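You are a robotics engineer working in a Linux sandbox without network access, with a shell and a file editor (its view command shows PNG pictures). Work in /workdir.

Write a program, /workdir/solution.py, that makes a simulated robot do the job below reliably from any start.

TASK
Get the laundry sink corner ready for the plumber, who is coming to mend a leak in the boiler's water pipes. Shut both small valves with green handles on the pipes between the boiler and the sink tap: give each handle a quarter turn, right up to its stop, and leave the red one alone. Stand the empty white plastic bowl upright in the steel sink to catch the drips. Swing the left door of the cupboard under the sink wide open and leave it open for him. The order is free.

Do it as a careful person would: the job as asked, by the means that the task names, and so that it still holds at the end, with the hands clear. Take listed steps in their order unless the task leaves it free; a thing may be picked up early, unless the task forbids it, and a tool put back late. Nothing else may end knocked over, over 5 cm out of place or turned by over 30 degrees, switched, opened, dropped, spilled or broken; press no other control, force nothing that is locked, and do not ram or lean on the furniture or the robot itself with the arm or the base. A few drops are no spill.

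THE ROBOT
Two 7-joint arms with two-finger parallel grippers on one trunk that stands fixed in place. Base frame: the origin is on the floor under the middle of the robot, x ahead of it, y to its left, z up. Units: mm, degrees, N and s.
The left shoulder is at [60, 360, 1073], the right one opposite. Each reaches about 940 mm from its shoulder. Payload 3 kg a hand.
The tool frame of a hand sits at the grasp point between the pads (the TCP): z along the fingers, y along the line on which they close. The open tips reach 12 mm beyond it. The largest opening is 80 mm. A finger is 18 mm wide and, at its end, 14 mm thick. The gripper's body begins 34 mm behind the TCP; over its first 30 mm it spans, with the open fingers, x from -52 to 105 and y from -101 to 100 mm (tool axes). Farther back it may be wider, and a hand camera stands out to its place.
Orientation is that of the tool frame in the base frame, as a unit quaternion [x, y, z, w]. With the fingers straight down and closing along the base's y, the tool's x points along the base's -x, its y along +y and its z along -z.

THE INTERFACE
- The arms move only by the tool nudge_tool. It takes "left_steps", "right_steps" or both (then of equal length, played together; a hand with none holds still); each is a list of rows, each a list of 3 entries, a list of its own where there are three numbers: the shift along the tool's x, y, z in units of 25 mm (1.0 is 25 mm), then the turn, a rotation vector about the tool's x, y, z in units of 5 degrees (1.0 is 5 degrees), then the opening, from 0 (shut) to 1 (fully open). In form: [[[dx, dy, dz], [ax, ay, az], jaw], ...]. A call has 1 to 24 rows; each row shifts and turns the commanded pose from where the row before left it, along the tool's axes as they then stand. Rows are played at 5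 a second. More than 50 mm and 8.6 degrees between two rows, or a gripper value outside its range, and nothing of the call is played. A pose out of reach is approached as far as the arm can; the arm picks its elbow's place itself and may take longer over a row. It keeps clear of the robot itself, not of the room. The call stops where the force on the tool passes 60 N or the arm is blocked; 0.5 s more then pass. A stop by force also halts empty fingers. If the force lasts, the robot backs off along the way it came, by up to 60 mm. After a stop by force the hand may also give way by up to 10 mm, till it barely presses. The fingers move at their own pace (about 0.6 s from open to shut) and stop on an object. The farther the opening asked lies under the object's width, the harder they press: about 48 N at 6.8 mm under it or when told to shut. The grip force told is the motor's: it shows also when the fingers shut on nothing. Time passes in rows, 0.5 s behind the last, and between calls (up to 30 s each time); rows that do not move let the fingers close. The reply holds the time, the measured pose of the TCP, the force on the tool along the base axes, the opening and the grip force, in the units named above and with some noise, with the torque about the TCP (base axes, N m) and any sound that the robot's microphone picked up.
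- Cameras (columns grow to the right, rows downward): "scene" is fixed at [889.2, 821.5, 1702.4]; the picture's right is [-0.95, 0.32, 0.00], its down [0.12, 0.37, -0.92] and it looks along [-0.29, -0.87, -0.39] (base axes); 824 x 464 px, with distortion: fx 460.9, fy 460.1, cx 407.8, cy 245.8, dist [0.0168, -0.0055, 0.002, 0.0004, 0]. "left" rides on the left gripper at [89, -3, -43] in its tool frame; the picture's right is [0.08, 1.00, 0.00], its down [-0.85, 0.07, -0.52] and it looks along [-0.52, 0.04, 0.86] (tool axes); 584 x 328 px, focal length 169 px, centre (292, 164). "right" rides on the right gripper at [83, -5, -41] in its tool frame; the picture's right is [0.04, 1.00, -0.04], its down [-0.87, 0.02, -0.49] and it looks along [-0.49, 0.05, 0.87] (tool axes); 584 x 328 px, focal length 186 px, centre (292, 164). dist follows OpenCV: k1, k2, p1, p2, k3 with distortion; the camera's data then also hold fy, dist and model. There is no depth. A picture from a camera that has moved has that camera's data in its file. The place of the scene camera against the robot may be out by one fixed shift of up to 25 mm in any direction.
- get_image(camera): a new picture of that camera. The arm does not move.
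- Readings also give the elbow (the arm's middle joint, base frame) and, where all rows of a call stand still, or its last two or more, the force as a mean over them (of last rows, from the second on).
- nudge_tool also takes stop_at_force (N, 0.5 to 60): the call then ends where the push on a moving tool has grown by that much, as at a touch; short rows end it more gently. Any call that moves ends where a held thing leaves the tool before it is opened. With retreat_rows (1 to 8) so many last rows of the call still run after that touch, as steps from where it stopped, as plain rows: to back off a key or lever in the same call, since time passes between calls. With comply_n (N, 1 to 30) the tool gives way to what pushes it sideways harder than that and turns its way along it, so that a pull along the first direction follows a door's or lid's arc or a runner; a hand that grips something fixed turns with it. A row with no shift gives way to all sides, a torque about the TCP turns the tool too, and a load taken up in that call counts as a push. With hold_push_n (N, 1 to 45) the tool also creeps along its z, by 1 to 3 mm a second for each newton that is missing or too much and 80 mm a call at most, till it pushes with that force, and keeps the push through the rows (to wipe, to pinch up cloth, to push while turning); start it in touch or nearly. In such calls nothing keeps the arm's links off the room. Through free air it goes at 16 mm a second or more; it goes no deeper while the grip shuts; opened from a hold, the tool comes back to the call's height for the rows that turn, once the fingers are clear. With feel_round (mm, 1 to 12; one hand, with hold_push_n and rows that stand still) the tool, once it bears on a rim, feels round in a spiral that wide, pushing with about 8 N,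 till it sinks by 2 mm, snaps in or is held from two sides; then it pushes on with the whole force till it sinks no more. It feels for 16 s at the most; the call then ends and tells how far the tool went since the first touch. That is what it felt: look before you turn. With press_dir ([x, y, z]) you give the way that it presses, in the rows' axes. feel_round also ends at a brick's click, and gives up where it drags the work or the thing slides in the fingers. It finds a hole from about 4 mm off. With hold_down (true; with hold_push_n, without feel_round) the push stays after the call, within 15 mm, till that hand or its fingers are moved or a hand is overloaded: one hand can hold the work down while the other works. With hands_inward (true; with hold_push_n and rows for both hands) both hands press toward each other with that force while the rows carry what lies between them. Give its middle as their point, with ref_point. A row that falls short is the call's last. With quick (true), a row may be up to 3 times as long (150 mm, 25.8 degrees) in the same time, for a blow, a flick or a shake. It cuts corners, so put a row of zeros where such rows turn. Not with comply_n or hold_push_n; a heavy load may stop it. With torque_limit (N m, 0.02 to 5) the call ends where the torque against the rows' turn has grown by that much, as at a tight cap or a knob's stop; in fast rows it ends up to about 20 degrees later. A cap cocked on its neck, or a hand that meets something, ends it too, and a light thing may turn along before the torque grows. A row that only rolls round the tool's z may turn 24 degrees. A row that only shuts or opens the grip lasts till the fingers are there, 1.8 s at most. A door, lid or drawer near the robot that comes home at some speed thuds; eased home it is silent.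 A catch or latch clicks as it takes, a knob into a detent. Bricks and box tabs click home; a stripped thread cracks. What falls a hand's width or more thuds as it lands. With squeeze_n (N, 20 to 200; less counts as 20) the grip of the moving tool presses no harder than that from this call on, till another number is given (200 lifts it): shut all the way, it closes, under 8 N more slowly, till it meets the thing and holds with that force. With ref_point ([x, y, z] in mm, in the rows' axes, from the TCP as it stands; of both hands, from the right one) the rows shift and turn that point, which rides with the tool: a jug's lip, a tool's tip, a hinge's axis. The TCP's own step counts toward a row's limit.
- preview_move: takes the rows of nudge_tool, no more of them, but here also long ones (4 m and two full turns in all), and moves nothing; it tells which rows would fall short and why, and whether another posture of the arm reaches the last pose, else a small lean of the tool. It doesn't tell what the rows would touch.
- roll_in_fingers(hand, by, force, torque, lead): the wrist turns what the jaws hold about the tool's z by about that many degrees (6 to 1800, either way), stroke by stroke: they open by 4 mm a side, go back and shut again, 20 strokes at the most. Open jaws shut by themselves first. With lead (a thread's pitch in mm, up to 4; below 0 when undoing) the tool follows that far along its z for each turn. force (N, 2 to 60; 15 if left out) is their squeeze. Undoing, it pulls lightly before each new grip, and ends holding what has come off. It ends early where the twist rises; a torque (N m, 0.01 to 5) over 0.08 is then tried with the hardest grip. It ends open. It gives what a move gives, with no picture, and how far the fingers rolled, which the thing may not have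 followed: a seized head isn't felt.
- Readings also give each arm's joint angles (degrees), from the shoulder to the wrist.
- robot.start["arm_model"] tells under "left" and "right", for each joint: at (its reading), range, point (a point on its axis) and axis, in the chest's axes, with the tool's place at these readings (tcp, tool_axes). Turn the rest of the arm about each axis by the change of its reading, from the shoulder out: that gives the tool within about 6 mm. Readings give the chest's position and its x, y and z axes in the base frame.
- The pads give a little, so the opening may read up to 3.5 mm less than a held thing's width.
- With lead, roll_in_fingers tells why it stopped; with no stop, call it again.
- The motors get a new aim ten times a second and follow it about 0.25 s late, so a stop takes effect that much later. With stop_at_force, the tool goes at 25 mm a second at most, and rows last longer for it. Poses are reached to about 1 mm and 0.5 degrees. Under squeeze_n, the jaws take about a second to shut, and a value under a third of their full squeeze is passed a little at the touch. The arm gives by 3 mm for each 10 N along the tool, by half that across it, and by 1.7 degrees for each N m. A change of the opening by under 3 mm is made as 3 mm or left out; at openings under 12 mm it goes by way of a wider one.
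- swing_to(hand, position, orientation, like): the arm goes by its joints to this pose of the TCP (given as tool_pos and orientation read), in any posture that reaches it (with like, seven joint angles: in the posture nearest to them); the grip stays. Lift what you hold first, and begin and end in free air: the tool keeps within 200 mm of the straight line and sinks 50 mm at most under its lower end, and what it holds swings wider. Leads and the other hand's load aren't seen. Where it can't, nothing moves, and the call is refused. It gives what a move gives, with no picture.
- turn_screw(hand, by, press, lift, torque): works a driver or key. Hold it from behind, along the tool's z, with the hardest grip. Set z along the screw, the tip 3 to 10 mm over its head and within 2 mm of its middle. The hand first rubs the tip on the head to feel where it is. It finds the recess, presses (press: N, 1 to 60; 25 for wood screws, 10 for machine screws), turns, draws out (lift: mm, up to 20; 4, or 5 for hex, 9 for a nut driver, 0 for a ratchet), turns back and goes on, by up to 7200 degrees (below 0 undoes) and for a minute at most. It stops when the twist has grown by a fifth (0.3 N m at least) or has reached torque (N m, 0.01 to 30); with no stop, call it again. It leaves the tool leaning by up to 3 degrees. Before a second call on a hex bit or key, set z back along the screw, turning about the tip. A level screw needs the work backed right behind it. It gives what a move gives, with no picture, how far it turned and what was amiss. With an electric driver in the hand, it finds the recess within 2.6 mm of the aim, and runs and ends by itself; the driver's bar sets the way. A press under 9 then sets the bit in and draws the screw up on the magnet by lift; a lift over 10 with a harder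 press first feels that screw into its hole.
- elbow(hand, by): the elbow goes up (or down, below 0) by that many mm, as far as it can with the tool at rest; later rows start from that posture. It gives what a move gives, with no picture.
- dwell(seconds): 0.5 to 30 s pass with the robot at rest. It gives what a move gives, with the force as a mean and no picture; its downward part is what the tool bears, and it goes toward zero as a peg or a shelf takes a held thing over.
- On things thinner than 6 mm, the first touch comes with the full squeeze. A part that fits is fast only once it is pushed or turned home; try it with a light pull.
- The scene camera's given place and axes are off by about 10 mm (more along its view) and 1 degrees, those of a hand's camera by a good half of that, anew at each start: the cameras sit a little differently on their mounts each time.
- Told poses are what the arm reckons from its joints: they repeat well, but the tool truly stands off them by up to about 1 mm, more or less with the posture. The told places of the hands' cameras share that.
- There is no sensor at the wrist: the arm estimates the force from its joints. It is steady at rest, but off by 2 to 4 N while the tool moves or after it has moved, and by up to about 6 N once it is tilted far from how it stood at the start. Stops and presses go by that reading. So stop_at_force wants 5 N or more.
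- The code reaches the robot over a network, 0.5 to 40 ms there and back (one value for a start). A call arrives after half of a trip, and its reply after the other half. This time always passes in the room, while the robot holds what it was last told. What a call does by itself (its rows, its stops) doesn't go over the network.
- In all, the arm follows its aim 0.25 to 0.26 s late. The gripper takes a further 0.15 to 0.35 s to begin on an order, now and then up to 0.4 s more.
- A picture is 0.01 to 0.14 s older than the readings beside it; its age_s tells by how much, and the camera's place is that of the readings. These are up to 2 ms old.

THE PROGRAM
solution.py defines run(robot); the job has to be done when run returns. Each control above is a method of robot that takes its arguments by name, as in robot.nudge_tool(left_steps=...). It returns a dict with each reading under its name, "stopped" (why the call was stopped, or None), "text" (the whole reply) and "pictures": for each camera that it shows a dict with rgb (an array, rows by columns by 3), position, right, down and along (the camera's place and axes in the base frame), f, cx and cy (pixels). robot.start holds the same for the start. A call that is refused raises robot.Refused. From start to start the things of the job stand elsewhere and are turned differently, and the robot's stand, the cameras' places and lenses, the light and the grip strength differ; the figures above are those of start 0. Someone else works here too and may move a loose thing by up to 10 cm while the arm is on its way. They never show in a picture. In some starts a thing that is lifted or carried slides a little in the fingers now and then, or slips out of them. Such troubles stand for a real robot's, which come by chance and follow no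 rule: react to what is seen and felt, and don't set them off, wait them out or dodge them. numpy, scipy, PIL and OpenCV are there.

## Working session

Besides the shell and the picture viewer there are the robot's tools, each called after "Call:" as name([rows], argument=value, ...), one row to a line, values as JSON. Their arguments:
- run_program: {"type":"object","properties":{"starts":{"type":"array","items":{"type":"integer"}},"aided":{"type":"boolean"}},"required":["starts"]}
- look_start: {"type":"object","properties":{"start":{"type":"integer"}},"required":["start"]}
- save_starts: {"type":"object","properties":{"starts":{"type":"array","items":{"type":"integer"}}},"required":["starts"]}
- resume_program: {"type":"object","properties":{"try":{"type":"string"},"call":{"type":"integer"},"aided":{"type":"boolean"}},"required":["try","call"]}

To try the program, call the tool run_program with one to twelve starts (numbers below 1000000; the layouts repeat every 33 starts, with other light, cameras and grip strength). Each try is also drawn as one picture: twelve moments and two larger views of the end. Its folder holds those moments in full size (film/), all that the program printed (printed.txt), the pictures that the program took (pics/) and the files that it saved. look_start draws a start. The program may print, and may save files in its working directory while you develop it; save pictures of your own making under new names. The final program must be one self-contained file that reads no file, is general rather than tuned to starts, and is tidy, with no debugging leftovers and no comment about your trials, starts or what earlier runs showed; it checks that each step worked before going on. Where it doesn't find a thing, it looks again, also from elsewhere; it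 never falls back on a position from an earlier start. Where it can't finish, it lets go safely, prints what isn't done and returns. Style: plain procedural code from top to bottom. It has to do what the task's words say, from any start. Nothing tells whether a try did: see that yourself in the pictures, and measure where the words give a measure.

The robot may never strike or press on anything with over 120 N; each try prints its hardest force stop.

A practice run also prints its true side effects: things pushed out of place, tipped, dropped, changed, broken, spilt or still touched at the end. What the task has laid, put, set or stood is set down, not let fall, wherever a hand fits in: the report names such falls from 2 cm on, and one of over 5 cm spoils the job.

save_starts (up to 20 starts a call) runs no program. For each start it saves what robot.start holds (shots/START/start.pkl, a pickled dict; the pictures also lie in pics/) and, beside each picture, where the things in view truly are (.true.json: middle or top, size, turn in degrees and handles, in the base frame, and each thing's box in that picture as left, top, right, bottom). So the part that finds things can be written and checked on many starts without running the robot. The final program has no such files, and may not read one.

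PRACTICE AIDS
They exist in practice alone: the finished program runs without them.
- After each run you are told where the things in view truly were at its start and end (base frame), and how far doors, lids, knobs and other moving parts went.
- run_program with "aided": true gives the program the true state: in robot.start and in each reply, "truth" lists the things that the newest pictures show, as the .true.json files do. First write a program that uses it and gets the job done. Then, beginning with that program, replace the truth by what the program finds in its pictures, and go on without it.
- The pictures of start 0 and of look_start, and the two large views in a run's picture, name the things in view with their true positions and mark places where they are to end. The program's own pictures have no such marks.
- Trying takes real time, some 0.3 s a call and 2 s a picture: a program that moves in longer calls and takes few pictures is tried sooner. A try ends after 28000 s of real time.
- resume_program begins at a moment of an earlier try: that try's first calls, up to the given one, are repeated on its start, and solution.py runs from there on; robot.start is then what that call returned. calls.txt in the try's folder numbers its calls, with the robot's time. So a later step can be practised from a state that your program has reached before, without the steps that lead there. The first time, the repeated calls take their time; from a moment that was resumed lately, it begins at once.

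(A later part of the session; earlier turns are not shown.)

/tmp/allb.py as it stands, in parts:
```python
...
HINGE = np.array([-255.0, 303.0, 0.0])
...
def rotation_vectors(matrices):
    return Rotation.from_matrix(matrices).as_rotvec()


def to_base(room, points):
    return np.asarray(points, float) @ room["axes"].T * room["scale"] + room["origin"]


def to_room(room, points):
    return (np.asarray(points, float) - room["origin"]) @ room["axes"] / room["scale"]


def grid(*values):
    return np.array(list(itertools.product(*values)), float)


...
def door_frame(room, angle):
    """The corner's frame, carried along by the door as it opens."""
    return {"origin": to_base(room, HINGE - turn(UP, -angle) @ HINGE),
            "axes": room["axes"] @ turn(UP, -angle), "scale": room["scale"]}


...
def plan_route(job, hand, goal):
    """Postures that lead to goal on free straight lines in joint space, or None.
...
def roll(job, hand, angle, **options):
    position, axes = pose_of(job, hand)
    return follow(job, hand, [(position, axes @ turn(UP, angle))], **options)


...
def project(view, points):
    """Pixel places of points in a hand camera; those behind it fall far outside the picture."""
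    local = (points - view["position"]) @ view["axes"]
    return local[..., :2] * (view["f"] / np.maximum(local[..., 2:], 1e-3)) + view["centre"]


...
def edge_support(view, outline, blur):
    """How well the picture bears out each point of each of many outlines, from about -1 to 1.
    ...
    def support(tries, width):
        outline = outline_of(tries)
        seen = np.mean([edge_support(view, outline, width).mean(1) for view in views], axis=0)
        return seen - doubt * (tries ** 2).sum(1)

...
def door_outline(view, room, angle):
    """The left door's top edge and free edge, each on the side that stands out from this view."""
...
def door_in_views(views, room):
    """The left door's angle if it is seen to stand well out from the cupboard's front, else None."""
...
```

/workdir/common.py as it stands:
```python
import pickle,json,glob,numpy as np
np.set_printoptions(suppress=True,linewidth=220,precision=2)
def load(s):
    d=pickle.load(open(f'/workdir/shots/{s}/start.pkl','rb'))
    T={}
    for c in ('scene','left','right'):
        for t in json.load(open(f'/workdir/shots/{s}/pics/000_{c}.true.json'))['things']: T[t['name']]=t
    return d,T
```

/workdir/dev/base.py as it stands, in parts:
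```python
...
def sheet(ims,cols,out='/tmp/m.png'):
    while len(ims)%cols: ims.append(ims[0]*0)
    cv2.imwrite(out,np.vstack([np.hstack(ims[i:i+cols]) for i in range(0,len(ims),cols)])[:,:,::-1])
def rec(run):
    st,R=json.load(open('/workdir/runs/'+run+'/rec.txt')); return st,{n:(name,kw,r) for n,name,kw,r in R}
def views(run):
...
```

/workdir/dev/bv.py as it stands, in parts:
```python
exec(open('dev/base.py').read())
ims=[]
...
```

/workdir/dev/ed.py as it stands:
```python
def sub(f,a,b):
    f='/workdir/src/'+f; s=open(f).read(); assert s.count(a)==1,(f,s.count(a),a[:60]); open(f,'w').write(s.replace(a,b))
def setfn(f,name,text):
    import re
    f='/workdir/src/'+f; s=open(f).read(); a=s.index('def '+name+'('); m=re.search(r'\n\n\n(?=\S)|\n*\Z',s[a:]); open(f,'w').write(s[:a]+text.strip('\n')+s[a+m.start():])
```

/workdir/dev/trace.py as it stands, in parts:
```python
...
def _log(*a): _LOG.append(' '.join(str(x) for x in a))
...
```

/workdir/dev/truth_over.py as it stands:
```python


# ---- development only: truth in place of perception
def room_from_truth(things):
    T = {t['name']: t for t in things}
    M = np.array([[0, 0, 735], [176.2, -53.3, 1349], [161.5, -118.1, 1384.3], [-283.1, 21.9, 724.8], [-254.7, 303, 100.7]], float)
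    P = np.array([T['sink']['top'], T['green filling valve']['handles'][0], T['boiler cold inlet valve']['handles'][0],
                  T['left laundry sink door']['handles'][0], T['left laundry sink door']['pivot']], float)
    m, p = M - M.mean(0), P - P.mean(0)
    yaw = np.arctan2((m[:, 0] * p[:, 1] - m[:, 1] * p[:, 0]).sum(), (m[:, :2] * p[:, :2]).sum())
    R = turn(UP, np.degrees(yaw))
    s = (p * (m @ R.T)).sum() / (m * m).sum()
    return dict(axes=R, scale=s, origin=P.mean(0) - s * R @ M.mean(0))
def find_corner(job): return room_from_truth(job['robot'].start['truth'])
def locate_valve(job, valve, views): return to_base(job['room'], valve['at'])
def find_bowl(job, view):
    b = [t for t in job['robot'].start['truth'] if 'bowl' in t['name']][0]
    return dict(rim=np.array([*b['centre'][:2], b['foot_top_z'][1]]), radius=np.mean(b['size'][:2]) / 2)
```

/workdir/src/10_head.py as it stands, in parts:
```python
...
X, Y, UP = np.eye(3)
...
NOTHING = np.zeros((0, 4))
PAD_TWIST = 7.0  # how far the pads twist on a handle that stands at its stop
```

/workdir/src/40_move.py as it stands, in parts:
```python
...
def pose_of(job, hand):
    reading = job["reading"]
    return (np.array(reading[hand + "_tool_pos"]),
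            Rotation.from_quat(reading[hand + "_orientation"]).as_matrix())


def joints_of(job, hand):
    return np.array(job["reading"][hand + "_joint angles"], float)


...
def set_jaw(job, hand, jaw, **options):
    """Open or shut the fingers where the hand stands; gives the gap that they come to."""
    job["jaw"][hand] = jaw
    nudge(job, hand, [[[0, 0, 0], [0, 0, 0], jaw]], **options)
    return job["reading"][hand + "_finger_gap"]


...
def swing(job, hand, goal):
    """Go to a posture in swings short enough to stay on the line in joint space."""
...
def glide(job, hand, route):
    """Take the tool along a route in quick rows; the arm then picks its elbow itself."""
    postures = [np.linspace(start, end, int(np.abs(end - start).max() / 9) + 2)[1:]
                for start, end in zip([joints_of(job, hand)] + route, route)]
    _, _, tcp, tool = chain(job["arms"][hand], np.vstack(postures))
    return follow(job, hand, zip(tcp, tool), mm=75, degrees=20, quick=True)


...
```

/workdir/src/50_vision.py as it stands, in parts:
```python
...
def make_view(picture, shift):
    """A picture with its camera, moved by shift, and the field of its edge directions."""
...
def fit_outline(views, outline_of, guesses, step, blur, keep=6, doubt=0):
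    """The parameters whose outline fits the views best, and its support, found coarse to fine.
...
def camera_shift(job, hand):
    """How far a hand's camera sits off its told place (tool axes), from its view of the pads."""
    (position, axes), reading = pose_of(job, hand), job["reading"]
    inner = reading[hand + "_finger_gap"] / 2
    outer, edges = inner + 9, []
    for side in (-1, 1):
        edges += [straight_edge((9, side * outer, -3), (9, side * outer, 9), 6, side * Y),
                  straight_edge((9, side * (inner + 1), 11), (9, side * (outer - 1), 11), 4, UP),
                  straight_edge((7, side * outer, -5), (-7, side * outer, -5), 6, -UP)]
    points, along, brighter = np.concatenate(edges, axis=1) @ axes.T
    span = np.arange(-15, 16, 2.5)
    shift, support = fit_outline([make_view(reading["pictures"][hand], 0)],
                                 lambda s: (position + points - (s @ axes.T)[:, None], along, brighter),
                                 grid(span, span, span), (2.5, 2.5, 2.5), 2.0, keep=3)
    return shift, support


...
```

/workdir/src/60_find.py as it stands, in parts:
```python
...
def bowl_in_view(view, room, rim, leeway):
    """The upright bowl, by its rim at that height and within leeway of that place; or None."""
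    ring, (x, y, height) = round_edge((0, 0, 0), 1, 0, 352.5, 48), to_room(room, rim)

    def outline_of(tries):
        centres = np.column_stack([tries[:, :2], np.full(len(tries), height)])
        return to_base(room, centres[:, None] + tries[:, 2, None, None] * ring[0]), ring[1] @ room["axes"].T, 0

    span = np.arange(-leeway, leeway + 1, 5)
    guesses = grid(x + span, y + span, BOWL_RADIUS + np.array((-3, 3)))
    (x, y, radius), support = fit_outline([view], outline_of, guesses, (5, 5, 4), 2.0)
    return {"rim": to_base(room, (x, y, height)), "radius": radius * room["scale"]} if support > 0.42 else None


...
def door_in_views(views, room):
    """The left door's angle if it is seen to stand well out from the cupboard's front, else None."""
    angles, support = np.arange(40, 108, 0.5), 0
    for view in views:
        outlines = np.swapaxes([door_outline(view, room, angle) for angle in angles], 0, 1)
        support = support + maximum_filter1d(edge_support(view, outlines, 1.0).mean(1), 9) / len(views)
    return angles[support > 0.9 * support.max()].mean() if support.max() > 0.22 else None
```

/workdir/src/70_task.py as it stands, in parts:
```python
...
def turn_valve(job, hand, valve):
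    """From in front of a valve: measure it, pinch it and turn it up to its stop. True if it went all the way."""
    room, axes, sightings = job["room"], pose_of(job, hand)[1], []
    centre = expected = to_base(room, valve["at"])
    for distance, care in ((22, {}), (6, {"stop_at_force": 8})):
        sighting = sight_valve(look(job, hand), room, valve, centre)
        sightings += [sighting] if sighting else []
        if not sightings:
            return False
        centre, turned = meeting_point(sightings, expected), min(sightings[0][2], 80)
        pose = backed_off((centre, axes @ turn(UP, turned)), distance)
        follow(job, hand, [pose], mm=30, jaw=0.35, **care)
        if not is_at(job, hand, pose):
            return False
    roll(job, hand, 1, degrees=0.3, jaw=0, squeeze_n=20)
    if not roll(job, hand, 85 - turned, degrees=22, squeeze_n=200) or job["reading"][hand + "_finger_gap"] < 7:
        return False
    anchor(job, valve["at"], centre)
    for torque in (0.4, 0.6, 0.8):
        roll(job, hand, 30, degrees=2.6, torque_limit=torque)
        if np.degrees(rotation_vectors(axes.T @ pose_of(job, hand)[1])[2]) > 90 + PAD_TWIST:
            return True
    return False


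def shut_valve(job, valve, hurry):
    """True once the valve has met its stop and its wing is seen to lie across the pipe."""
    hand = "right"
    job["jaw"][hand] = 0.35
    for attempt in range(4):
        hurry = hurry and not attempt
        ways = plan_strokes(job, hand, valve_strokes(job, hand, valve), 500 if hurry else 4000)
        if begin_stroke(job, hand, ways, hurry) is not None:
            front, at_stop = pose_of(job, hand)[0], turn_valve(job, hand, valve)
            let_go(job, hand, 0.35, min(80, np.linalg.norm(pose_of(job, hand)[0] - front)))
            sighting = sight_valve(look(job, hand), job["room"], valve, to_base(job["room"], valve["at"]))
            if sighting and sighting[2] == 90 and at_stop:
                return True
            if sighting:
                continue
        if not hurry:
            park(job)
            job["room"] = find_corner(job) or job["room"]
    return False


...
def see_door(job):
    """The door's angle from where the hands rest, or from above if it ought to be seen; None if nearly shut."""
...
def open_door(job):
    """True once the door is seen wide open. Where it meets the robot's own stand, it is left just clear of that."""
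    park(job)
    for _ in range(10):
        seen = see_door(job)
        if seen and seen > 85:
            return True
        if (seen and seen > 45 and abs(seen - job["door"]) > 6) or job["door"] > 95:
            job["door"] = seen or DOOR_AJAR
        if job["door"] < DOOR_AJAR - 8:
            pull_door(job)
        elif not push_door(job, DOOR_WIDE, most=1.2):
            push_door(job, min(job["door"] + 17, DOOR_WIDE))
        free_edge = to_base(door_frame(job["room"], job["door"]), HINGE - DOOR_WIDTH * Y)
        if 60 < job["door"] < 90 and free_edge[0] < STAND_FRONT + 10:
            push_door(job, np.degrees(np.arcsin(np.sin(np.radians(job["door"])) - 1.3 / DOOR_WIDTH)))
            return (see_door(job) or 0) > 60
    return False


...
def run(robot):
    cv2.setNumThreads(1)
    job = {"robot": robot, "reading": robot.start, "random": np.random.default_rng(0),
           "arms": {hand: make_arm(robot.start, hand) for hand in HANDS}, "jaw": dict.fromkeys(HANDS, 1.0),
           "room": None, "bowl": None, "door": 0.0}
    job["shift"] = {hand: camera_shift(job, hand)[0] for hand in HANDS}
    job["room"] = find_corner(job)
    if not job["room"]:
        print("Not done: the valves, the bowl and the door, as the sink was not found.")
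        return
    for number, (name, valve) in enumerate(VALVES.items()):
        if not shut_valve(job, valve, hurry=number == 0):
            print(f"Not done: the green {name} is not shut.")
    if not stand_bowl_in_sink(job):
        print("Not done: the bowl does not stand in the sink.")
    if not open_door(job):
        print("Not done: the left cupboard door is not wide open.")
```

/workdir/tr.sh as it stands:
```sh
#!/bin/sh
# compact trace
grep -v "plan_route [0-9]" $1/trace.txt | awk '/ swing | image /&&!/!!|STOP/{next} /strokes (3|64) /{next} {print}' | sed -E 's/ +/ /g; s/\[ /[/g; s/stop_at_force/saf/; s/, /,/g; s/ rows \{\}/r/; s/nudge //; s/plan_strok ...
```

```bash
cd /workdir && python3 - <<'E'
exec(open('dev/ed.py').read())
setfn('40_move.py','begin_stroke','''
def go_to(job, hand, posture, hurry):
    """Take the shortest of a few routes to a posture. True if the arm got there."""
    routes = list(itertools.takewhile(bool, (plan_route(job, hand, posture) for _ in range(4))))
    if not routes:
        return False
    route = min(routes, key=lambda r: np.linalg.norm(np.diff([joints_of(job, hand)] + r, axis=0), axis=1).sum())
    return glide(job, hand, route) if hurry else all(swing(job, hand, goal) for goal in route)


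def begin_stroke(job, hand, ways, hurry=False):
    """Bring the arm to the start of the best of these ways that it can get to; gives its stroke's number."""
    for _ in range(5):
        if not ways:
            break
        _, number, posture = ways[0]
        if any(go_to(job, hand, posture, hurry) for _ in range(2)):
            return number
        ways = [way for way in ways if np.abs(way[2] - posture)[:6].max() > 20]
    return None
''')
sub('70_task.py','''        if np.degrees(rotation_vectors(axes.T @ pose_of(job, hand)[1])[2]) > 90 + PAD_TWIST:
            return True
    return False
''','''        turned = np.degrees(rotation_vectors(axes.T @ pose_of(job, hand)[1])[2])
        if turned > 90 + PAD_TWIST:
            break
    return turned > 90
''')
sub('10_head.py','how far the pads twist on','how far the pads may twist on')
sub('60_find.py','''    return {"rim": to_base(room, (x, y, height)), "radius": radius * room["scale"]} if support > 0.42 else None
''','''    found = to_base(room, (x, y, height))
    enough = 0.3 if np.linalg.norm(found - rim) < 15 else 0.42
    return {"rim": found, "radius": radius * room["scale"]} if support > enough else None
''')
sub('50_vision.py','''    shift, support = fit_outline([make_view(reading["pictures"][hand], 0)],
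                                 lambda s: (position + points - (s @ axes.T)[:, None], along, brighter),
                                 grid(span, span, span), (2.5, 2.5, 2.5), 2.0, keep=3)
    return shift, support
''','''    shift, _ = fit_outline([make_view(reading["pictures"][hand], 0)],
                           lambda tries: (position + points - (tries @ axes.T)[:, None], along, brighter),
                           grid(span, span, span), (2.5, 2.5, 2.5), 2.0, keep=3)
    return shift
''')
sub('70_task.py','camera_shift(job, hand)[0]','camera_shift(job, hand)')
sub('70_task.py','''            return (see_door(job) or 0) > 60
''','''            print(f"The robot's own stand keeps the door from opening past {job['door']:.0f} degrees.")
            return (see_door(job) or 0) > 60
''')
E
cat > dev/inject.py <<'E'


# ---- development only: let the bowl go on purpose, once, to try the recovery
_follow = follow; _I = {'done': False}
def follow(job, hand, poses, mm=25, degrees=6, jaw=None, **o):
    if not _I['done'] and mm == 20 and degrees == 4:
        _I['done'] = True; mode = int(round(job['robot'].start['truth'][0]['centre'][2])) and _MODE(job)
        poses = list(poses); _log('INJECT', mode)
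        if mode == 0:
            _follow(job, hand, poses[:1], mm, degrees); set_jaw(job, hand, 0.4); p, a = pose_of(job, hand); _follow(job, hand, [(p + 15 * UP, a)]); set_jaw(job, hand, 0)
            return _follow(job, hand, [(p + 15 * UP, a) for p, a in poses[1:]], mm, degrees)
        r = _follow(job, hand, poses, mm, degrees); set_jaw(job, hand, 0.4); set_jaw(job, hand, 0)
        return r
    return _follow(job, hand, poses, mm, degrees, jaw, **o)
def _MODE(job): return 0 if job['room']['scale'] > 1.04 else 1
E
./mk.sh dev/trace.py dev/inject.py
```

```text
1073 solution.py
```

Call:
run_program(starts=[16,8,12], aided=true)

```text
start 16: the program ran to its end; ended at 163 s after 114 calls; force stops 0; side effects: none; picture: runs/021_start16/film.png
truly, at the start (base frame, mm): green filling valve middle [584.0, -746.0, 1413.0], turned to 90.0 degrees (shut 0.0, open 90.0); boiler cold inlet valve middle [525.0, -780.0, 1450.0], turned to 90.0 degrees (shut 0.0, open 90.0); white plastic bowl middle [813.0, -121.0, 974.0], turned 94.0 degrees; sink top [504.0, -568.0, 769.0], turned 131.0 degrees; left laundry sink door middle [445.0, -276.0, 504.0], turned to 0.0 degrees (shut 0.0, open 105.0)
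truly, at the end (base frame, mm): green filling valve middle [584.0, -746.0, 1413.0], turned to 0.4 degrees (shut 0.0, open 90.0); boiler cold inlet valve middle [525.0, -780.0, 1450.0], turned to 1.8 degrees (shut 0.0, open 90.0); white plastic bowl middle [513.0, -576.0, 807.0], turned 83.0 degrees; sink top [504.0, -568.0, 769.0], turned 131.0 degrees; left laundry sink door middle [411.0, -225.0, 504.0], turned to 20.9 degrees (shut 0.0, open 105.0); boiler cord middle [311.0, -856.0, 1365.0]
truly, parts that move: green filling valve turns from 0 (shut) to 90 (open) degrees: 90 at the start, 0.4 to 90 on the way, 0.4 at the end; boiler cold inlet valve turns from 0 (shut) to 90 (open) degrees: 90 at the start, 0.1 to 90 on the way, 1.8 at the end; left laundry sink door turns from 0 (shut) to 105 (open) degrees: 0 at the start, 0 to 20.9 on the way, 20.9 at the end; heating flow valve turns from 0 (shut) to 90 (open) degrees: 90 at the start, 90 to 90 on the way, 90 at the end; swan neck spout turns from -40 (shut) to 40 (open) degrees: 0 at the start, 0 to 0 on the way, 0 at the end; wall soap dispenser lid turns from 0 (shut) to 70 (open) degrees: -0 at the start, -0 to -0 on the way, -0 at the end; hot tap turns from 0 (shut) to 80 (open) degrees: 0 at the start, 0 to 0 on the way, 0 at the end; soap dispenser button slides from 0 (shut) to 11 (open) mm: -0 at the start, -0 to -0 on the way, -0 at the end
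  > bowl !!NO BOWL 0.27 cpu 0.02

start 8: the program ran to its end; ended at 189 s after 130 calls; force stops 0; side effects: none; picture: runs/021_start8/film.png
truly, at the start (base frame, mm): green filling valve middle [599.0, -716.0, 1359.0], turned to 90.0 degrees (shut 0.0, open 90.0); boiler cold inlet valve middle [547.0, -755.0, 1394.0], turned to 90.0 degrees (shut 0.0, open 90.0); white plastic bowl middle [812.0, -4.0, 939.0], turned 141.0 degrees; sink top [504.0, -556.0, 743.0], turned 138.0 degrees; left laundry sink door middle [415.0, -286.0, 490.0], turned to 0.0 degrees (shut 0.0, open 105.0)
truly, at the end (base frame, mm): green filling valve middle [599.0, -716.0, 1359.0], turned to 1.6 degrees (shut 0.0, open 90.0); boiler cold inlet valve middle [547.0, -755.0, 1394.0], turned to 0.2 degrees (shut 0.0, open 90.0); white plastic bowl middle [507.0, -562.0, 779.0], turned 150.0 degrees; sink top [504.0, -556.0, 743.0], turned 138.0 degrees; left laundry sink door middle [413.0, -33.0, 490.0], turned to 101.4 degrees (shut 0.0, open 105.0); boiler cord middle [353.0, -852.0, 1314.0]
truly, parts that move: green filling valve turns from 0 (shut) to 90 (open) degrees: 90 at the start, 0.4 to 90 on the way, 1.6 at the end; boiler cold inlet valve turns from 0 (shut) to 90 (open) degrees: 90 at the start, 0.2 to 90 on the way, 0.2 at the end; left laundry sink door turns from 0 (shut) to 105 (open) degrees: 0 at the start, 0 to 101.4 on the way, 101.4 at the end; heating flow valve turns from 0 (shut) to 90 (open) degrees: 90 at the start, 90 to 90 on the way, 90 at the end; swan neck spout turns from -40 (shut) to 40 (open) degrees: 0 at the start, 0 to 0 on the way, 0 at the end; wall soap dispenser lid turns from 0 (shut) to 70 (open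) degrees: -0 at the start, -0 to -0 on the way, -0 at the end; hot tap turns from 0 (shut) to 80 (open) degrees: 0 at the start, 0 to 0 on the way, 0 at the end; soap dispenser button slides from 0 (shut) to 10 (open) mm: -0 at the start, -0 to -0 on the way, -0 at the end

start 12: the program ran to its end; ended at 199 s after 133 calls; force stops 0; side effects: none; picture: runs/021_start12/film.png
truly, at the start (base frame, mm): green filling valve middle [916.0, -240.0, 1358.0], turned to 90.0 degrees (shut 0.0, open 90.0); boiler cold inlet valve middle [896.0, -302.0, 1393.0], turned to 90.0 degrees (shut 0.0, open 90.0); white plastic bowl middle [703.0, 321.0, 937.0], turned -30.0 degrees; sink top [743.0, -166.0, 739.0], turned 174.0 degrees; left laundry sink door middle [512.0, 2.0, 484.0], turned to 0.0 degrees (shut 0.0, open 105.0)
truly, at the end (base frame, mm): green filling valve middle [916.0, -240.0, 1358.0], turned to 1.0 degrees (shut 0.0, open 90.0); boiler cold inlet valve middle [896.0, -302.0, 1393.0], turned to 1.5 degrees (shut 0.0, open 90.0); white plastic bowl middle [738.0, -163.0, 777.0], turned -52.0 degrees; sink top [743.0, -166.0, 739.0], turned 174.0 degrees; left laundry sink door middle [360.0, 201.0, 484.0], turned to 99.5 degrees (shut 0.0, open 105.0); laundry light switch middle [123.0, -621.0, 1264.0], turned to 10.0 degrees (shut 0.0, open 10.0); pantry light switch middle [123.0, -621.0, 1182.0], turned to 10.0 degrees (shut 0.0, open 10.0)
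truly, parts that move: green filling valve turns from 0 (shut) to 90 (open) degrees: 90 at the start, 0.9 to 90 on the way, 1 at the end; boiler cold inlet valve turns from 0 (shut) to 90 (open) degrees: 90 at the start, 0.5 to 90 on the way, 1.5 at the end; left laundry sink door turns from 0 (shut) to 105 (open) degrees: 0 at the start, 0 to 99.5 on the way, 99.5 at the end; heating flow valve turns from 0 (shut) to 90 (open) degrees: 90 at the start, 90 to 90 on the way, 90 at the end; swan neck spout turns from -40 (shut) to 40 (open) degrees: 0 at the start, 0 to 0 on the way, 0 at the end; wall soap dispenser lid turns from 0 (shut) to 70 (open) degrees: -0 at the start, -0 to -0 on the way, -0 at the end; hot tap turns from 0 (shut) to 80 (open) degrees: 0 at the start, 0 to 0 on the way, 0 at the end; soap dispenser button slides from 0 (shut) to 10 (open) mm: -0 at the start, -0 to -0 on the way, -0 at the end
  > bowl !!NO BOWL 0.21 cpu 0.03
  > bowl !!NO BOWL 0.27 cpu 0.12
```

```bash
cd /workdir && grep door_in runs/021_start16/trace.txt; for s in 16 8 12; do ./tr.sh runs/021_start$s 200 | grep -A1 -E "torque_limit" | grep -v '^--' | sed -E 's/q \[[^]]*\] //; s/the torque.*//' | cut -c1-120; done; python3 - <<'E'
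exec(open('dev/base.py').read())
V=views('021_start16'); ns=list(V)[-2:]; ims=[]
for n in ns:
    v=V[n]; im=v['rgb'].copy(); a=door_in_views([V[k] for k in ns],v['room'])
    for ang,c in ((a,(255,0,0)),(21,(0,255,0))):
        o=door_outline(v,v['room'],ang); print(n,ang,edge_support(v,np.array(o)[:,None],1.0).mean())
        for p in project(v,o[0]): cv2.circle(im,tuple(np.int32(np.clip(p,-999,999))),1,c,-1)
    ims.append(im)
sheet(ims,2)
E
```

```text
  > door_in_views seen None felt 0.0 sup 0.08 cpu 0.02
  > door_in_views seen 105.8 felt 20.9 sup 0.30 cpu 0.03
9 right t 10.1 F [1 5 0] Tz 0.23 gap 13.7 12 rows {torque_limit: 0.4} [1.4,90.0,0.0] STOP row 5 
10 right t 11.2 F [0 4 0] Tz -0.01 gap 13.7 12 rows {torque_limit: 0.6} [0.8,90.0,0.0] STOP row 3 
11 right t 12.3 F [0 4 0] Tz 0.50 gap 13.7 12 rows {torque_limit: 0.8} [0.4,90.0,0.0] STOP row 3 
12 right t 13.4 F [0 4 0] Tz 0.02 gap 27.5 1r [0.4,90.0,0.0] 
26 right t 28.2 F [0 4 0] Tz -0.14 gap 13.9 12 rows {torque_limit: 0.4} [0.4,0.1,0.0] STOP row 3 
27 right t 29.2 F [-2 5 -2] Tz 0.05 gap 13.9 12 rows {torque_limit: 0.6} [0.4,1.6,0.0] STOP row 3 
28 right t 30.3 F [-2 5 1] Tz -0.40 gap 13.7 12 rows {torque_limit: 0.8} [0.4,1.7,0.0] STOP row 4 
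29 right t 31.5 F [-2 4 0] Tz -0.34 gap 27.7 1r [0.4,1.8,0.0] 
9 right t 10.1 F [-1 -4 3] Tz -0.02 gap 13.2 12 rows {torque_limit: 0.4} [1.3,90.0,0.0] STOP row 5 
10 right t 11.2 F [0 -4 2] Tz -0.36 gap 13.2 12 rows {torque_limit: 0.6} [0.4,90.0,0.0] STOP row 3 
11 right t 12.2 F [0 -4 0] Tz 0.29 gap 12.8 12 rows {torque_limit: 0.8} [1.5,90.0,0.0] STOP row 3 
12 right t 13.3 F [0 -4 0] Tz -0.10 gap 28.0 1r [1.6,90.0,0.0] 
25 right t 27.0 F [-1 -1 2] Tz 0.18 gap 13.2 12 rows {torque_limit: 0.4} [1.6,0.4,0.0] STOP row 4 
26 right t 28.0 F [0 -2 4] Tz 0.05 gap 13.2 12 rows {torque_limit: 0.6} [1.6,0.6,0.0] STOP row 3 
27 right t 30.1 F [0 -2 1] Tz 0.14 gap 13.2 12 rows {torque_limit: 0.8} [1.6,0.2,0.0] STOP row 4 
28 right t 31.2 F [0 -3 1] Tz -0.01 gap 28.0 1r [1.6,0.2,0.0] 
9 right t 11.6 F [4 -1 1] Tz 0.15 gap 13.0 12 rows {torque_limit: 0.4} [0.9,90.0,0.0] STOP row 8 
10 right t 12.7 F [2 -1 0] Tz -0.15 gap 28.0 1r [1.0,90.0,0.0] 
23 right t 26.2 F [0 0 -1] Tz 0.27 gap 13.2 12 rows {torque_limit: 0.4} [1.0,0.5,0.0] STOP row 5 
24 right t 27.2 F [3 -3 3] Tz -0.23 gap 13.2 12 rows {torque_limit: 0.6} [1.0,0.6,0.0] STOP row 3 
25 right t 28.4 F [3 -1 2] Tz -0.03 gap 13.0 12 rows {torque_limit: 0.8} [1.0,1.5,0.0] STOP row 4 
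26 right t 29.9 F [3 -1 0] Tz 0.01 gap 28.0 1r [1.0,1.5,0.0] 
113 105.75 0.05047979886621508
113 21 0.4305749471687355
114 105.75 0.464590923324888
114 21 0.5896215043213047
```

View /tmp/m.png

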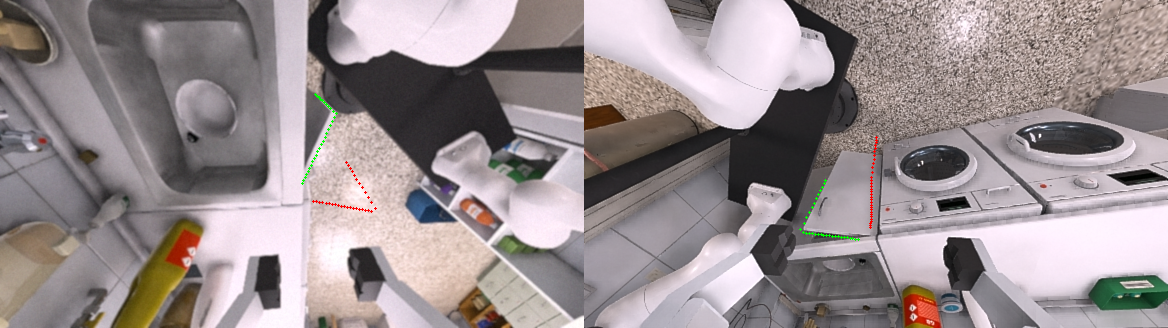

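```bash
cd /workdir && cat > dev/dv.py <<'E'
exec(open('dev/base.py').read())
D=[]
for d in sorted(glob.glob('runs/*/rooms.txt')):
    run=d.split('/')[1]; L=open('runs/'+run+'/trace.txt').read().split('\n')
    try: V=views(run)
    except Exception as e: print(run,e); continue
    for i,l in enumerate(L):
        if 'door_in' in l and ' image left' in L[i-1] and ' image right' in L[i-2] and 'felt' in l:
            ns=[int(L[i-k].split()[0]) for k in (2,1)]; felt=float(l.split('felt ')[1].split()[0])
            if ns[1] not in V: continue
            A=np.arange(0,108,.5); S=[];E=[]
            for n in ns:
                v=V[n]; room=v['room']; o=np.swapaxes([door_outline(v,room,a) for a in A],0,1)
                S.append(maximum_filter1d(edge_support(v,o,1.0).mean(1),9)); E.append([abs((to_room(door_frame(room,a),v['position'])-HINGE)[0]) for a in A])
            D.append((run,felt,np.array(S),np.array(E)))
pickle.dump(D,open('/tmp/dv.pkl','wb'))
E
python3 dev/dv.py; python3 - <<'E'
import pickle,numpy as np
D=pickle.load(open('/tmp/dv.pkl','rb')); A=np.arange(0,108,.5); print(len(D))
for name,f in (('mean',lambda S,E:S.mean(0)),('min',lambda S,E:S.min(0)),('edge',lambda S,E:(S*(E>60)).sum(0)/np.maximum(1,(E>60).sum(0)))):
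    for lo,hi in ((-1,5),(5,30),(30,85),(85,110)):
        tr=[];fa=[];fl=[]
        for run,felt,S,E in D:
            if lo<felt<=hi:
                s=f(S,E); tr.append(s[abs(A-felt)<5].max()); fa.append(s[(abs(A-felt)>12)&(A>=40)].max()); fl.append(s[(abs(A-felt)>12)&(A>=12)&(A<40)].max())
        print(name,lo,hi,len(tr),'true',np.sort(tr)[:4].round(2),'false>=40',np.sort(fa)[-3:].round(2),'false 12-40',np.sort(fl)[-3:].round(2))
E
```

```text
96
mean -1 5 31 true [0.22 0.28 0.28 0.28] false>=40 [0.14 0.14 0.19] false 12-40 [0.5  0.5  0.58]
mean 5 30 28 true [0.47 0.48 0.48 0.52] false>=40 [0.2  0.25 0.3 ] false 12-40 [0.27 0.29 0.3 ]
mean 30 85 13 true [0.64 0.7  0.71 0.72] false>=40 [0.26 0.27 0.32] false 12-40 [0.47 0.5  0.51]
mean 85 110 24 true [0.63 0.64 0.65 0.66] false>=40 [0.21 0.25 0.34] false 12-40 [0.43 0.45 0.52]
min -1 5 31 true [0.18 0.21 0.21 0.22] false>=40 [0.07 0.08 0.08] false 12-40 [0.41 0.43 0.5 ]
min 5 30 28 true [0.28 0.29 0.43 0.44] false>=40 [0.12 0.13 0.16] false 12-40 [0.18 0.2  0.23]
min 30 85 13 true [0.47 0.58 0.63 0.66] false>=40 [0.23 0.23 0.3 ] false 12-40 [0.37 0.38 0.4 ]
min 85 110 24 true [0.44 0.45 0.48 0.48] false>=40 [0.14 0.2  0.24] false 12-40 [0.38 0.38 0.43]
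edge -1 5 31 true [0.27 0.28 0.28 0.28] false>=40 [0.13 0.13 0.14] false 12-40 [0.45 0.5  0.5 ]
edge 5 30 28 true [0.43 0.47 0.47 0.6 ] false>=40 [0.17 0.19 0.19] false 12-40 [0.27 0.29 0.3 ]
edge 30 85 13 true [0.47 0.68 0.7  0.7 ] false>=40 [0.26 0.26 0.33] false 12-40 [0.47 0.5  0.51]
edge 85 110 24 true [0.63 0.64 0.65 0.66] false>=40 [0.21 0.25 0.34] false 12-40 [0.41 0.43 0.45]
```

```bash
cd /workdir && python3 - <<'E'
exec(open('/workdir/dev/base.py').read())
for s in (16,8,12):
    st,R=rec('021_start%d'%s); T={t['name']:t for t in st['truth']}; out=[]
    for n,(name,kw,r) in R.items():
        T.update({t['name']:t for t in r.get('truth',[])})
        if kw.get('squeeze_n')==20 and n<60: A=pose_of({'reading':R[n-1][2]},'right')[1]; out.append('|')
        if n<60 and ('torque_limit' in kw or kw.get('squeeze_n')):
            p,B=pose_of({'reading':r},'right'); v=min((T[k] for k in T if 'valve' in k),key=lambda t:np.linalg.norm(p-t['handles'][0]))
            out.append('%.1f:%.1f%s'%(np.degrees(rotation_vectors(A.T@B)[2]),90-v['now'],((v['handles'][0]-p)@B).round().astype(int) if kw.get('squeeze_n') else '')); g=r['right_gripper_force']
    print(s,g,' '.join(out))
print(R[9][2]['text'][:420])
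E
```

```text
16 58.9 | 0.4:0.0[-1  0  7] 84.8:84.2[-1  0  7] 91.6:88.6 93.8:89.2 95.7:89.6 | 0.7:0.0[2 0 5] 85.8:85.7[2 0 5] 90.4:89.9 91.0:88.4 93.4:88.3 23.3:89.6[ 539  210 -468]
8 62.9 | 1.1:0.0[1 0 5] 85.5:84.4[ 0 -1  5] 92.4:88.7 94.4:89.6 95.6:88.5 | 1.0:0.0[1 0 6] 85.8:85.5[1 0 6] 92.2:89.6 93.1:89.4 99.8:89.8 -123.5:88.4[-352 -483 -504]
12 0.1 | 1.0:0.0[0 0 7] 85.1:85.0[-1 -1  7] 99.5:89.1 | 0.9:0.0[2 1 4] 85.7:85.1[3 0 4] 92.1:89.5 93.5:89.4 96.4:88.5 74.7:88.5[-300 -510  -20]
time: 11.6
left_tool_pos: [307.0, 135.8, 1503.3]
left_orientation: [-0.001, 1.0, 0.0, 0.0]
left_force: [0.7, 0.6, 0.4]
left_wrist_torque: [0.05, 0.06, -0.03]
left_finger_gap: 80.0
left_gripper_force: 0.0
left_joint angles: [25.8, -14.0, 11.1, 63.4, 3.4, 130.4, 38.9]
left_elbow: [55.0, 345.0, 1399.1]
right_tool_pos: [908.2, -233.8, 1357.1]
right_orientation: [-0.261, 0.645, -0.614, 0.373]
right_force: [4.7, -1.3, 1.7]
```

```bash
cd /workdir && python3 - <<'E'
exec(open('dev/ed.py').read())
sub('60_find.py','if support.max() > 0.22 else','if support.max() > 0.42 else')
sub('70_task.py','''            break
    return turned > 90
''','''            break
    roll(job, hand, 4, degrees=1.4, squeeze_n=20)  # keeps the wing at its stop while the grip eases
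    return turned > 90
''')
E
cat > dev/valves_only.py <<'E'

def stand_bowl_in_sink(job): return True
def open_door(job): return True
E
./mk.sh dev/trace.py dev/valves_only.py
```

```text
1062 solution.py
```

Call:
run_program(starts=[16,8,12], aided=true)

```text
start 16: the program ran to its end; ended at 36 s after 33 calls; force stops 0; side effects: none; picture: runs/022_start16/film.png
truly, at the start (base frame, mm): green filling valve middle [584.0, -746.0, 1413.0], turned to 90.0 degrees (shut 0.0, open 90.0); boiler cold inlet valve middle [525.0, -780.0, 1450.0], turned to 90.0 degrees (shut 0.0, open 90.0); white plastic bowl middle [813.0, -121.0, 974.0], turned 94.0 degrees; sink top [504.0, -568.0, 769.0], turned 131.0 degrees; left laundry sink door middle [445.0, -276.0, 504.0], turned to 0.0 degrees (shut 0.0, open 105.0)
truly, at the end (base frame, mm): green filling valve middle [584.0, -746.0, 1413.0], turned to 1.3 degrees (shut 0.0, open 90.0); boiler cold inlet valve middle [525.0, -780.0, 1450.0], turned to -0.0 degrees (shut 0.0, open 90.0); white plastic bowl middle [813.0, -121.0, 974.0], turned 94.0 degrees; sink top [504.0, -568.0, 769.0], turned 131.0 degrees; left laundry sink door middle [445.0, -276.0, 504.0], turned to 0.0 degrees (shut 0.0, open 105.0); heating flow valve middle [660.0, -800.0, 1473.0], turned to 90.0 degrees (shut 0.0, open 90.0); swan neck spout middle [589.0, -794.0, 1232.0], turned to 0.0 degrees (shut -40.0, open 40.0); checked dish cloth middle [623.0, -845.0, 1246.0], its own corners [[665.0, -874.0, 1163.0], [611.0, -809.0, 1164.0], [588.0, -824.0, 1202.0], [632.0, -895.0, 1198.0]], 21% lying open; rubber glove middle [501.0, -863.0, 1163.0], turned -139.0 degrees; cold tap middle [556.0, -878.0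, 1082.0], turned to 0.0 degrees (shut 0.0, open 80.0); hot tap middle [677.0, -772.0, 1082.0], turned to 0.0 degrees (shut 0.0, open 80.0); wall soap dispenser lid middle [886.0, -669.0, 1282.0], turned to -0.0 degrees (shut 0.0, open 70.0)
truly, parts that move: green filling valve turns from 0 (shut) to 90 (open) degrees: 90 at the start, 0.2 to 90 on the way, 1.3 at the end; boiler cold inlet valve turns from 0 (shut) to 90 (open) degrees: 90 at the start, -0 to 90 on the way, -0 at the end; left laundry sink door turns from 0 (shut) to 105 (open) degrees: 0 at the start, 0 to 0 on the way, 0 at the end; heating flow valve turns from 0 (shut) to 90 (open) degrees: 90 at the start, 90 to 90 on the way, 90 at the end; swan neck spout turns from -40 (shut) to 40 (open) degrees: 0 at the start, 0 to 0 on the way, 0 at the end; wall soap dispenser lid turns from 0 (shut) to 70 (open) degrees: -0 at the start, -0 to -0 on the way, -0 at the end; hot tap turns from 0 (shut) to 80 (open) degrees: 0 at the start, 0 to 0 on the way, 0 at the end; soap dispenser button slides from 0 (shut) to 11 (open) mm: -0 at the start, -0 to -0 on the way, -0 at the end

start 8: the program ran to its end; ended at 34 s after 33 calls; force stops 0; side effects: none; picture: runs/022_start8/film.png
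truly, at the start (base frame, mm): green filling valve middle [599.0, -716.0, 1359.0], turned to 90.0 degrees (shut 0.0, open 90.0); boiler cold inlet valve middle [547.0, -755.0, 1394.0], turned to 90.0 degrees (shut 0.0, open 90.0); white plastic bowl middle [812.0, -4.0, 939.0], turned 141.0 degrees; sink top [504.0, -556.0, 743.0], turned 138.0 degrees; left laundry sink door middle [415.0, -286.0, 490.0], turned to 0.0 degrees (shut 0.0, open 105.0)
truly, at the end (base frame, mm): green filling valve middle [599.0, -716.0, 1359.0], turned to 1.4 degrees (shut 0.0, open 90.0); boiler cold inlet valve middle [547.0, -755.0, 1394.0], turned to 1.0 degrees (shut 0.0, open 90.0); white plastic bowl middle [812.0, -4.0, 939.0], turned 141.0 degrees; sink top [504.0, -556.0, 743.0], turned 138.0 degrees; left laundry sink door middle [415.0, -286.0, 490.0], turned to 0.0 degrees (shut 0.0, open 105.0); heating flow valve middle [677.0, -758.0, 1416.0], turned to 90.0 degrees (shut 0.0, open 90.0); boiler cord middle [353.0, -852.0, 1314.0]; swan neck spout middle [610.0, -760.0, 1186.0], turned to 0.0 degrees (shut -40.0, open 40.0); checked dish cloth middle [648.0, -806.0, 1200.0], its own corners [[691.0, -828.0, 1120.0], [631.0, -774.0, 1121.0], [612.0, -790.0, 1157.0], [662.0, -853.0, 1154.0]], 22% lying open; rubber glove middle [534.0, -836.0, 1120.0], turned -132.0 degrees; cold tap middle [588.0, -845.0, 1043.0], turned to 0.0 degrees (shut 0.0, open 80.0); hot tap middle [691.0, -730.0, 1043.0], turned to 0.0 degrees (shut 0.0, open 80.0); wall soap dispenser lid middle [877.0, -609.0, 1234.0], turned to -0.0 degrees (shut 0.0, open 70.0); boiler control flap middle [483.0, -621.0, 1828.0], turned to 0.0 degrees (shut 0.0, open 150.0)
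truly, parts that move: green filling valve turns from 0 (shut) to 90 (open) degrees: 90 at the start, 0.5 to 90 on the way, 1.4 at the end; boiler cold inlet valve turns from 0 (shut) to 90 (open) degrees: 90 at the start, 0.4 to 90 on the way, 1 at the end; left laundry sink door turns from 0 (shut) to 105 (open) degrees: 0 at the start, 0 to 0 on the way, 0 at the end; heating flow valve turns from 0 (shut) to 90 (open) degrees: 90 at the start, 90 to 90 on the way, 90 at the end; swan neck spout turns from -40 (shut) to 40 (open) degrees: 0 at the start, 0 to 0 on the way, 0 at the end; wall soap dispenser lid turns from 0 (shut) to 70 (open) degrees: -0 at the start, -0 to -0 on the way, -0 at the end; hot tap turns from 0 (shut) to 80 (open) degrees: 0 at the start, 0 to 0 on the way, 0 at the end; soap dispenser button slides from 0 (shut) to 10 (open) mm: -0 at the start, -0 to -0 on the way, -0 at the end

start 12: the program ran to its end; ended at 35 s after 32 calls; force stops 0; side effects: none; picture: runs/022_start12/film.png
truly, at the start (base frame, mm): green filling valve middle [916.0, -240.0, 1358.0], turned to 90.0 degrees (shut 0.0, open 90.0); boiler cold inlet valve middle [896.0, -302.0, 1393.0], turned to 90.0 degrees (shut 0.0, open 90.0); white plastic bowl middle [703.0, 321.0, 937.0], turned -30.0 degrees; sink top [743.0, -166.0, 739.0], turned 174.0 degrees; left laundry sink door middle [512.0, 2.0, 484.0], turned to 0.0 degrees (shut 0.0, open 105.0)
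truly, at the end (base frame, mm): green filling valve middle [916.0, -240.0, 1358.0], turned to 1.2 degrees (shut 0.0, open 90.0); boiler cold inlet valve middle [896.0, -302.0, 1393.0], turned to 1.1 degrees (shut 0.0, open 90.0); white plastic bowl middle [703.0, 321.0, 937.0], turned -30.0 degrees; sink top [743.0, -166.0, 739.0], turned 174.0 degrees; left laundry sink door middle [512.0, 2.0, 484.0], turned to 0.0 degrees (shut 0.0, open 105.0); heating flow valve middle [1004.0, -228.0, 1416.0], turned to 90.0 degrees (shut 0.0, open 90.0); boiler cord middle [795.0, -495.0, 1312.0]; swan neck spout middle [950.0, -270.0, 1184.0], turned to 0.0 degrees (shut -40.0, open 40.0); checked dish cloth middle [1008.0, -284.0, 1198.0], its own corners [[1056.0, -278.0, 1118.0], [976.0, -267.0, 1119.0], [969.0, -293.0, 1155.0], [1047.0, -314.0, 1152.0]], 22% lying open; rubber glove middle [933.0, -376.0, 1118.0], turned -96.0 degrees; boiler plug middle [730.0, -643.0, 1271.0], turned 174.0 degrees; cold tap middle [982.0, -351.0, 1040.0], turned to 0.0 degrees (shut 0.0, open 80.0); relay power adapter middle [730.0, -643.0, 1214.0], turned 174.0 degrees; hot tap middle [999.0, -197.0, 1040.0], turned to 0.0 degrees (shut 0.0, open 80.0); wall soap dispenser lid middle [1079.0, 11.0, 1232.0], turned to -0.0 degrees (shut 0.0, open 70.0); boiler control flap middle [764.0, -231.0, 1830.0], turned to 0.0 degrees (shut 0.0, open 150.0)
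truly, parts that move: green filling valve turns from 0 (shut) to 90 (open) degrees: 90 at the start, 0.5 to 90 on the way, 1.2 at the end; boiler cold inlet valve turns from 0 (shut) to 90 (open) degrees: 90 at the start, 0.6 to 90 on the way, 1.1 at the end; left laundry sink door turns from 0 (shut) to 105 (open) degrees: 0 at the start, 0 to 0 on the way, 0 at the end; heating flow valve turns from 0 (shut) to 90 (open) degrees: 90 at the start, 90 to 90 on the way, 90 at the end; swan neck spout turns from -40 (shut) to 40 (open) degrees: 0 at the start, 0 to 0 on the way, 0 at the end; wall soap dispenser lid turns from 0 (shut) to 70 (open) degrees: -0 at the start, -0 to -0 on the way, -0 at the end; hot tap turns from 0 (shut) to 80 (open) degrees: 0 at the start, 0 to 0 on the way, 0 at the end; soap dispenser button slides from 0 (shut) to 10 (open) mm: -0 at the start, -0 to -0 on the way, -0 at the end
```

```bash
cd /workdir && for s in 16 8 12; do ./tr.sh runs/022_start$s 200 | grep -A2 -E "torque_limit" | grep -v '^--' | sed -E 's/q \[[^]]*\] F \[[^]]*\]//; s/the torque.*//; s/right //; s/12 rows .torque_limit//' | cut -c1-100; done
```

```text
9 t 10.1  Tz 0.37 gap 13.7 : 0.4} [1.0,90.0,0.0] STOP row 5 
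10 t 11.2  Tz 0.15 gap 13.7 : 0.6} [0.2,90.0,0.0] STOP row 3 
11 t 12.2  Tz 0.29 gap 13.5 : 0.8} [1.6,90.0,0.0] STOP row 3 
12 t 13.3  Tz -0.31 gap 13.7 3 rows {squeeze_n: 20} [1.3,90.0,0.0] 
13 t 14.7  Tz -0.04 gap 27.5 1r [1.3,90.0,0.0] 
27 t 29.4  Tz -0.38 gap 13.9 : 0.4} [1.3,1.6,0.0] STOP row 5 
28 t 30.5  Tz -0.33 gap 13.9 : 0.6} [1.3,1.1,0.0] STOP row 3 
29 t 32.3  Tz -0.31 gap 13.7 : 0.8} [1.3,-0.0,0.0] STOP row 5 
30 t 33.4  Tz -1.07 gap 14.2 3 rows {squeeze_n: 20} [1.3,-0.0,0.0] 
31 t 34.4  Tz -0.35 gap 28.3 1r [1.3,-0.0,0.0] 
9 t 9.5  Tz 0.27 gap 12.8 : 0.4} [1.5,90.0,0.0] STOP row 5 
10 t 10.6  Tz 0.36 gap 12.8 : 0.6} [0.5,90.0,0.0] STOP row 3 
11 t 11.6  Tz 0.13 gap 12.8 : 0.8} [1.5,90.0,0.0] STOP row 3 
12 t 12.8  Tz -0.27 gap 13.2 3 rows {squeeze_n: 20} [1.5,90.0,0.0] 
13 t 13.7  Tz -0.00 gap 28.0 1r [1.4,90.0,0.0] 
27 t 28.0  Tz 0.09 gap 13.2 : 0.4} [1.4,0.4,0.0] STOP row 4 
28 t 29.0  Tz 0.21 gap 13.2 : 0.6} [1.4,0.4,0.0] STOP row 3 
29 t 30.0  Tz 0.04 gap 13.2 : 0.8} [1.4,1.4,0.0] STOP row 3 
30 t 31.1  Tz -0.20 gap 13.2 3 rows {squeeze_n: 20} [1.4,1.1,0.0] 
31 t 32.3  Tz 0.05 gap 28.0 1r [1.4,1.0,0.0] 
9 t 10.9  Tz 0.37 gap 13.0 : 0.4} [1.6,90.0,0.0] STOP row 5 
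10 t 12.0  Tz -0.45 gap 13.0 : 0.6} [0.5,90.0,0.0] STOP row 3 
11 t 13.0  Tz 0.04 gap 13.0 : 0.8} [1.5,90.0,0.0] STOP row 3 
12 t 14.1  Tz -0.52 gap 13.2 3 rows {squeeze_n: 20} [1.2,90.0,0.0] 
13 t 15.4  Tz -0.16 gap 28.2 1r [1.2,90.0,0.0] 
26 t 28.9  Tz 0.23 gap 13.0 : 0.4} [1.2,0.6,0.0] STOP row 5 
27 t 29.9  Tz -0.11 gap 13.0 : 0.6} [1.2,1.5,0.0] STOP row 3 
28 t 31.0  Tz -0.04 gap 13.0 : 0.8} [1.2,1.4,0.0] STOP row 3 
29 t 32.2  Tz -0.22 gap 13.0 3 rows {squeeze_n: 20} [1.2,1.1,0.0] 
30 t 33.3  Tz -0.03 gap 28.0 1r [1.2,1.1,0.0] 
```

```bash
cd /workdir && python3 - <<'E'
exec(open('dev/ed.py').read())
sub('70_task.py','''        if turned > 90 + PAD_TWIST:
            break
    roll(job, hand, 4, degrees=1.4, squeeze_n=20)  # keeps the wing at its stop while the grip eases
    return turned > 90
''','''        if turned > 90:
            roll(job, hand, max(0, 90 + PAD_TWIST - turned), degrees=2.6, squeeze_n=20)
            return True
    return False
''')
sub('10_head.py','PAD_TWIST = 7.0  # how far the pads may twist on a handle that stands at its stop','PAD_TWIST = 14.0  # how far the pads twist on a wing before they press it firmly against its stop')
E
./mk.sh dev/trace.py dev/valves_only.py
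```

```text
1062 solution.py
```

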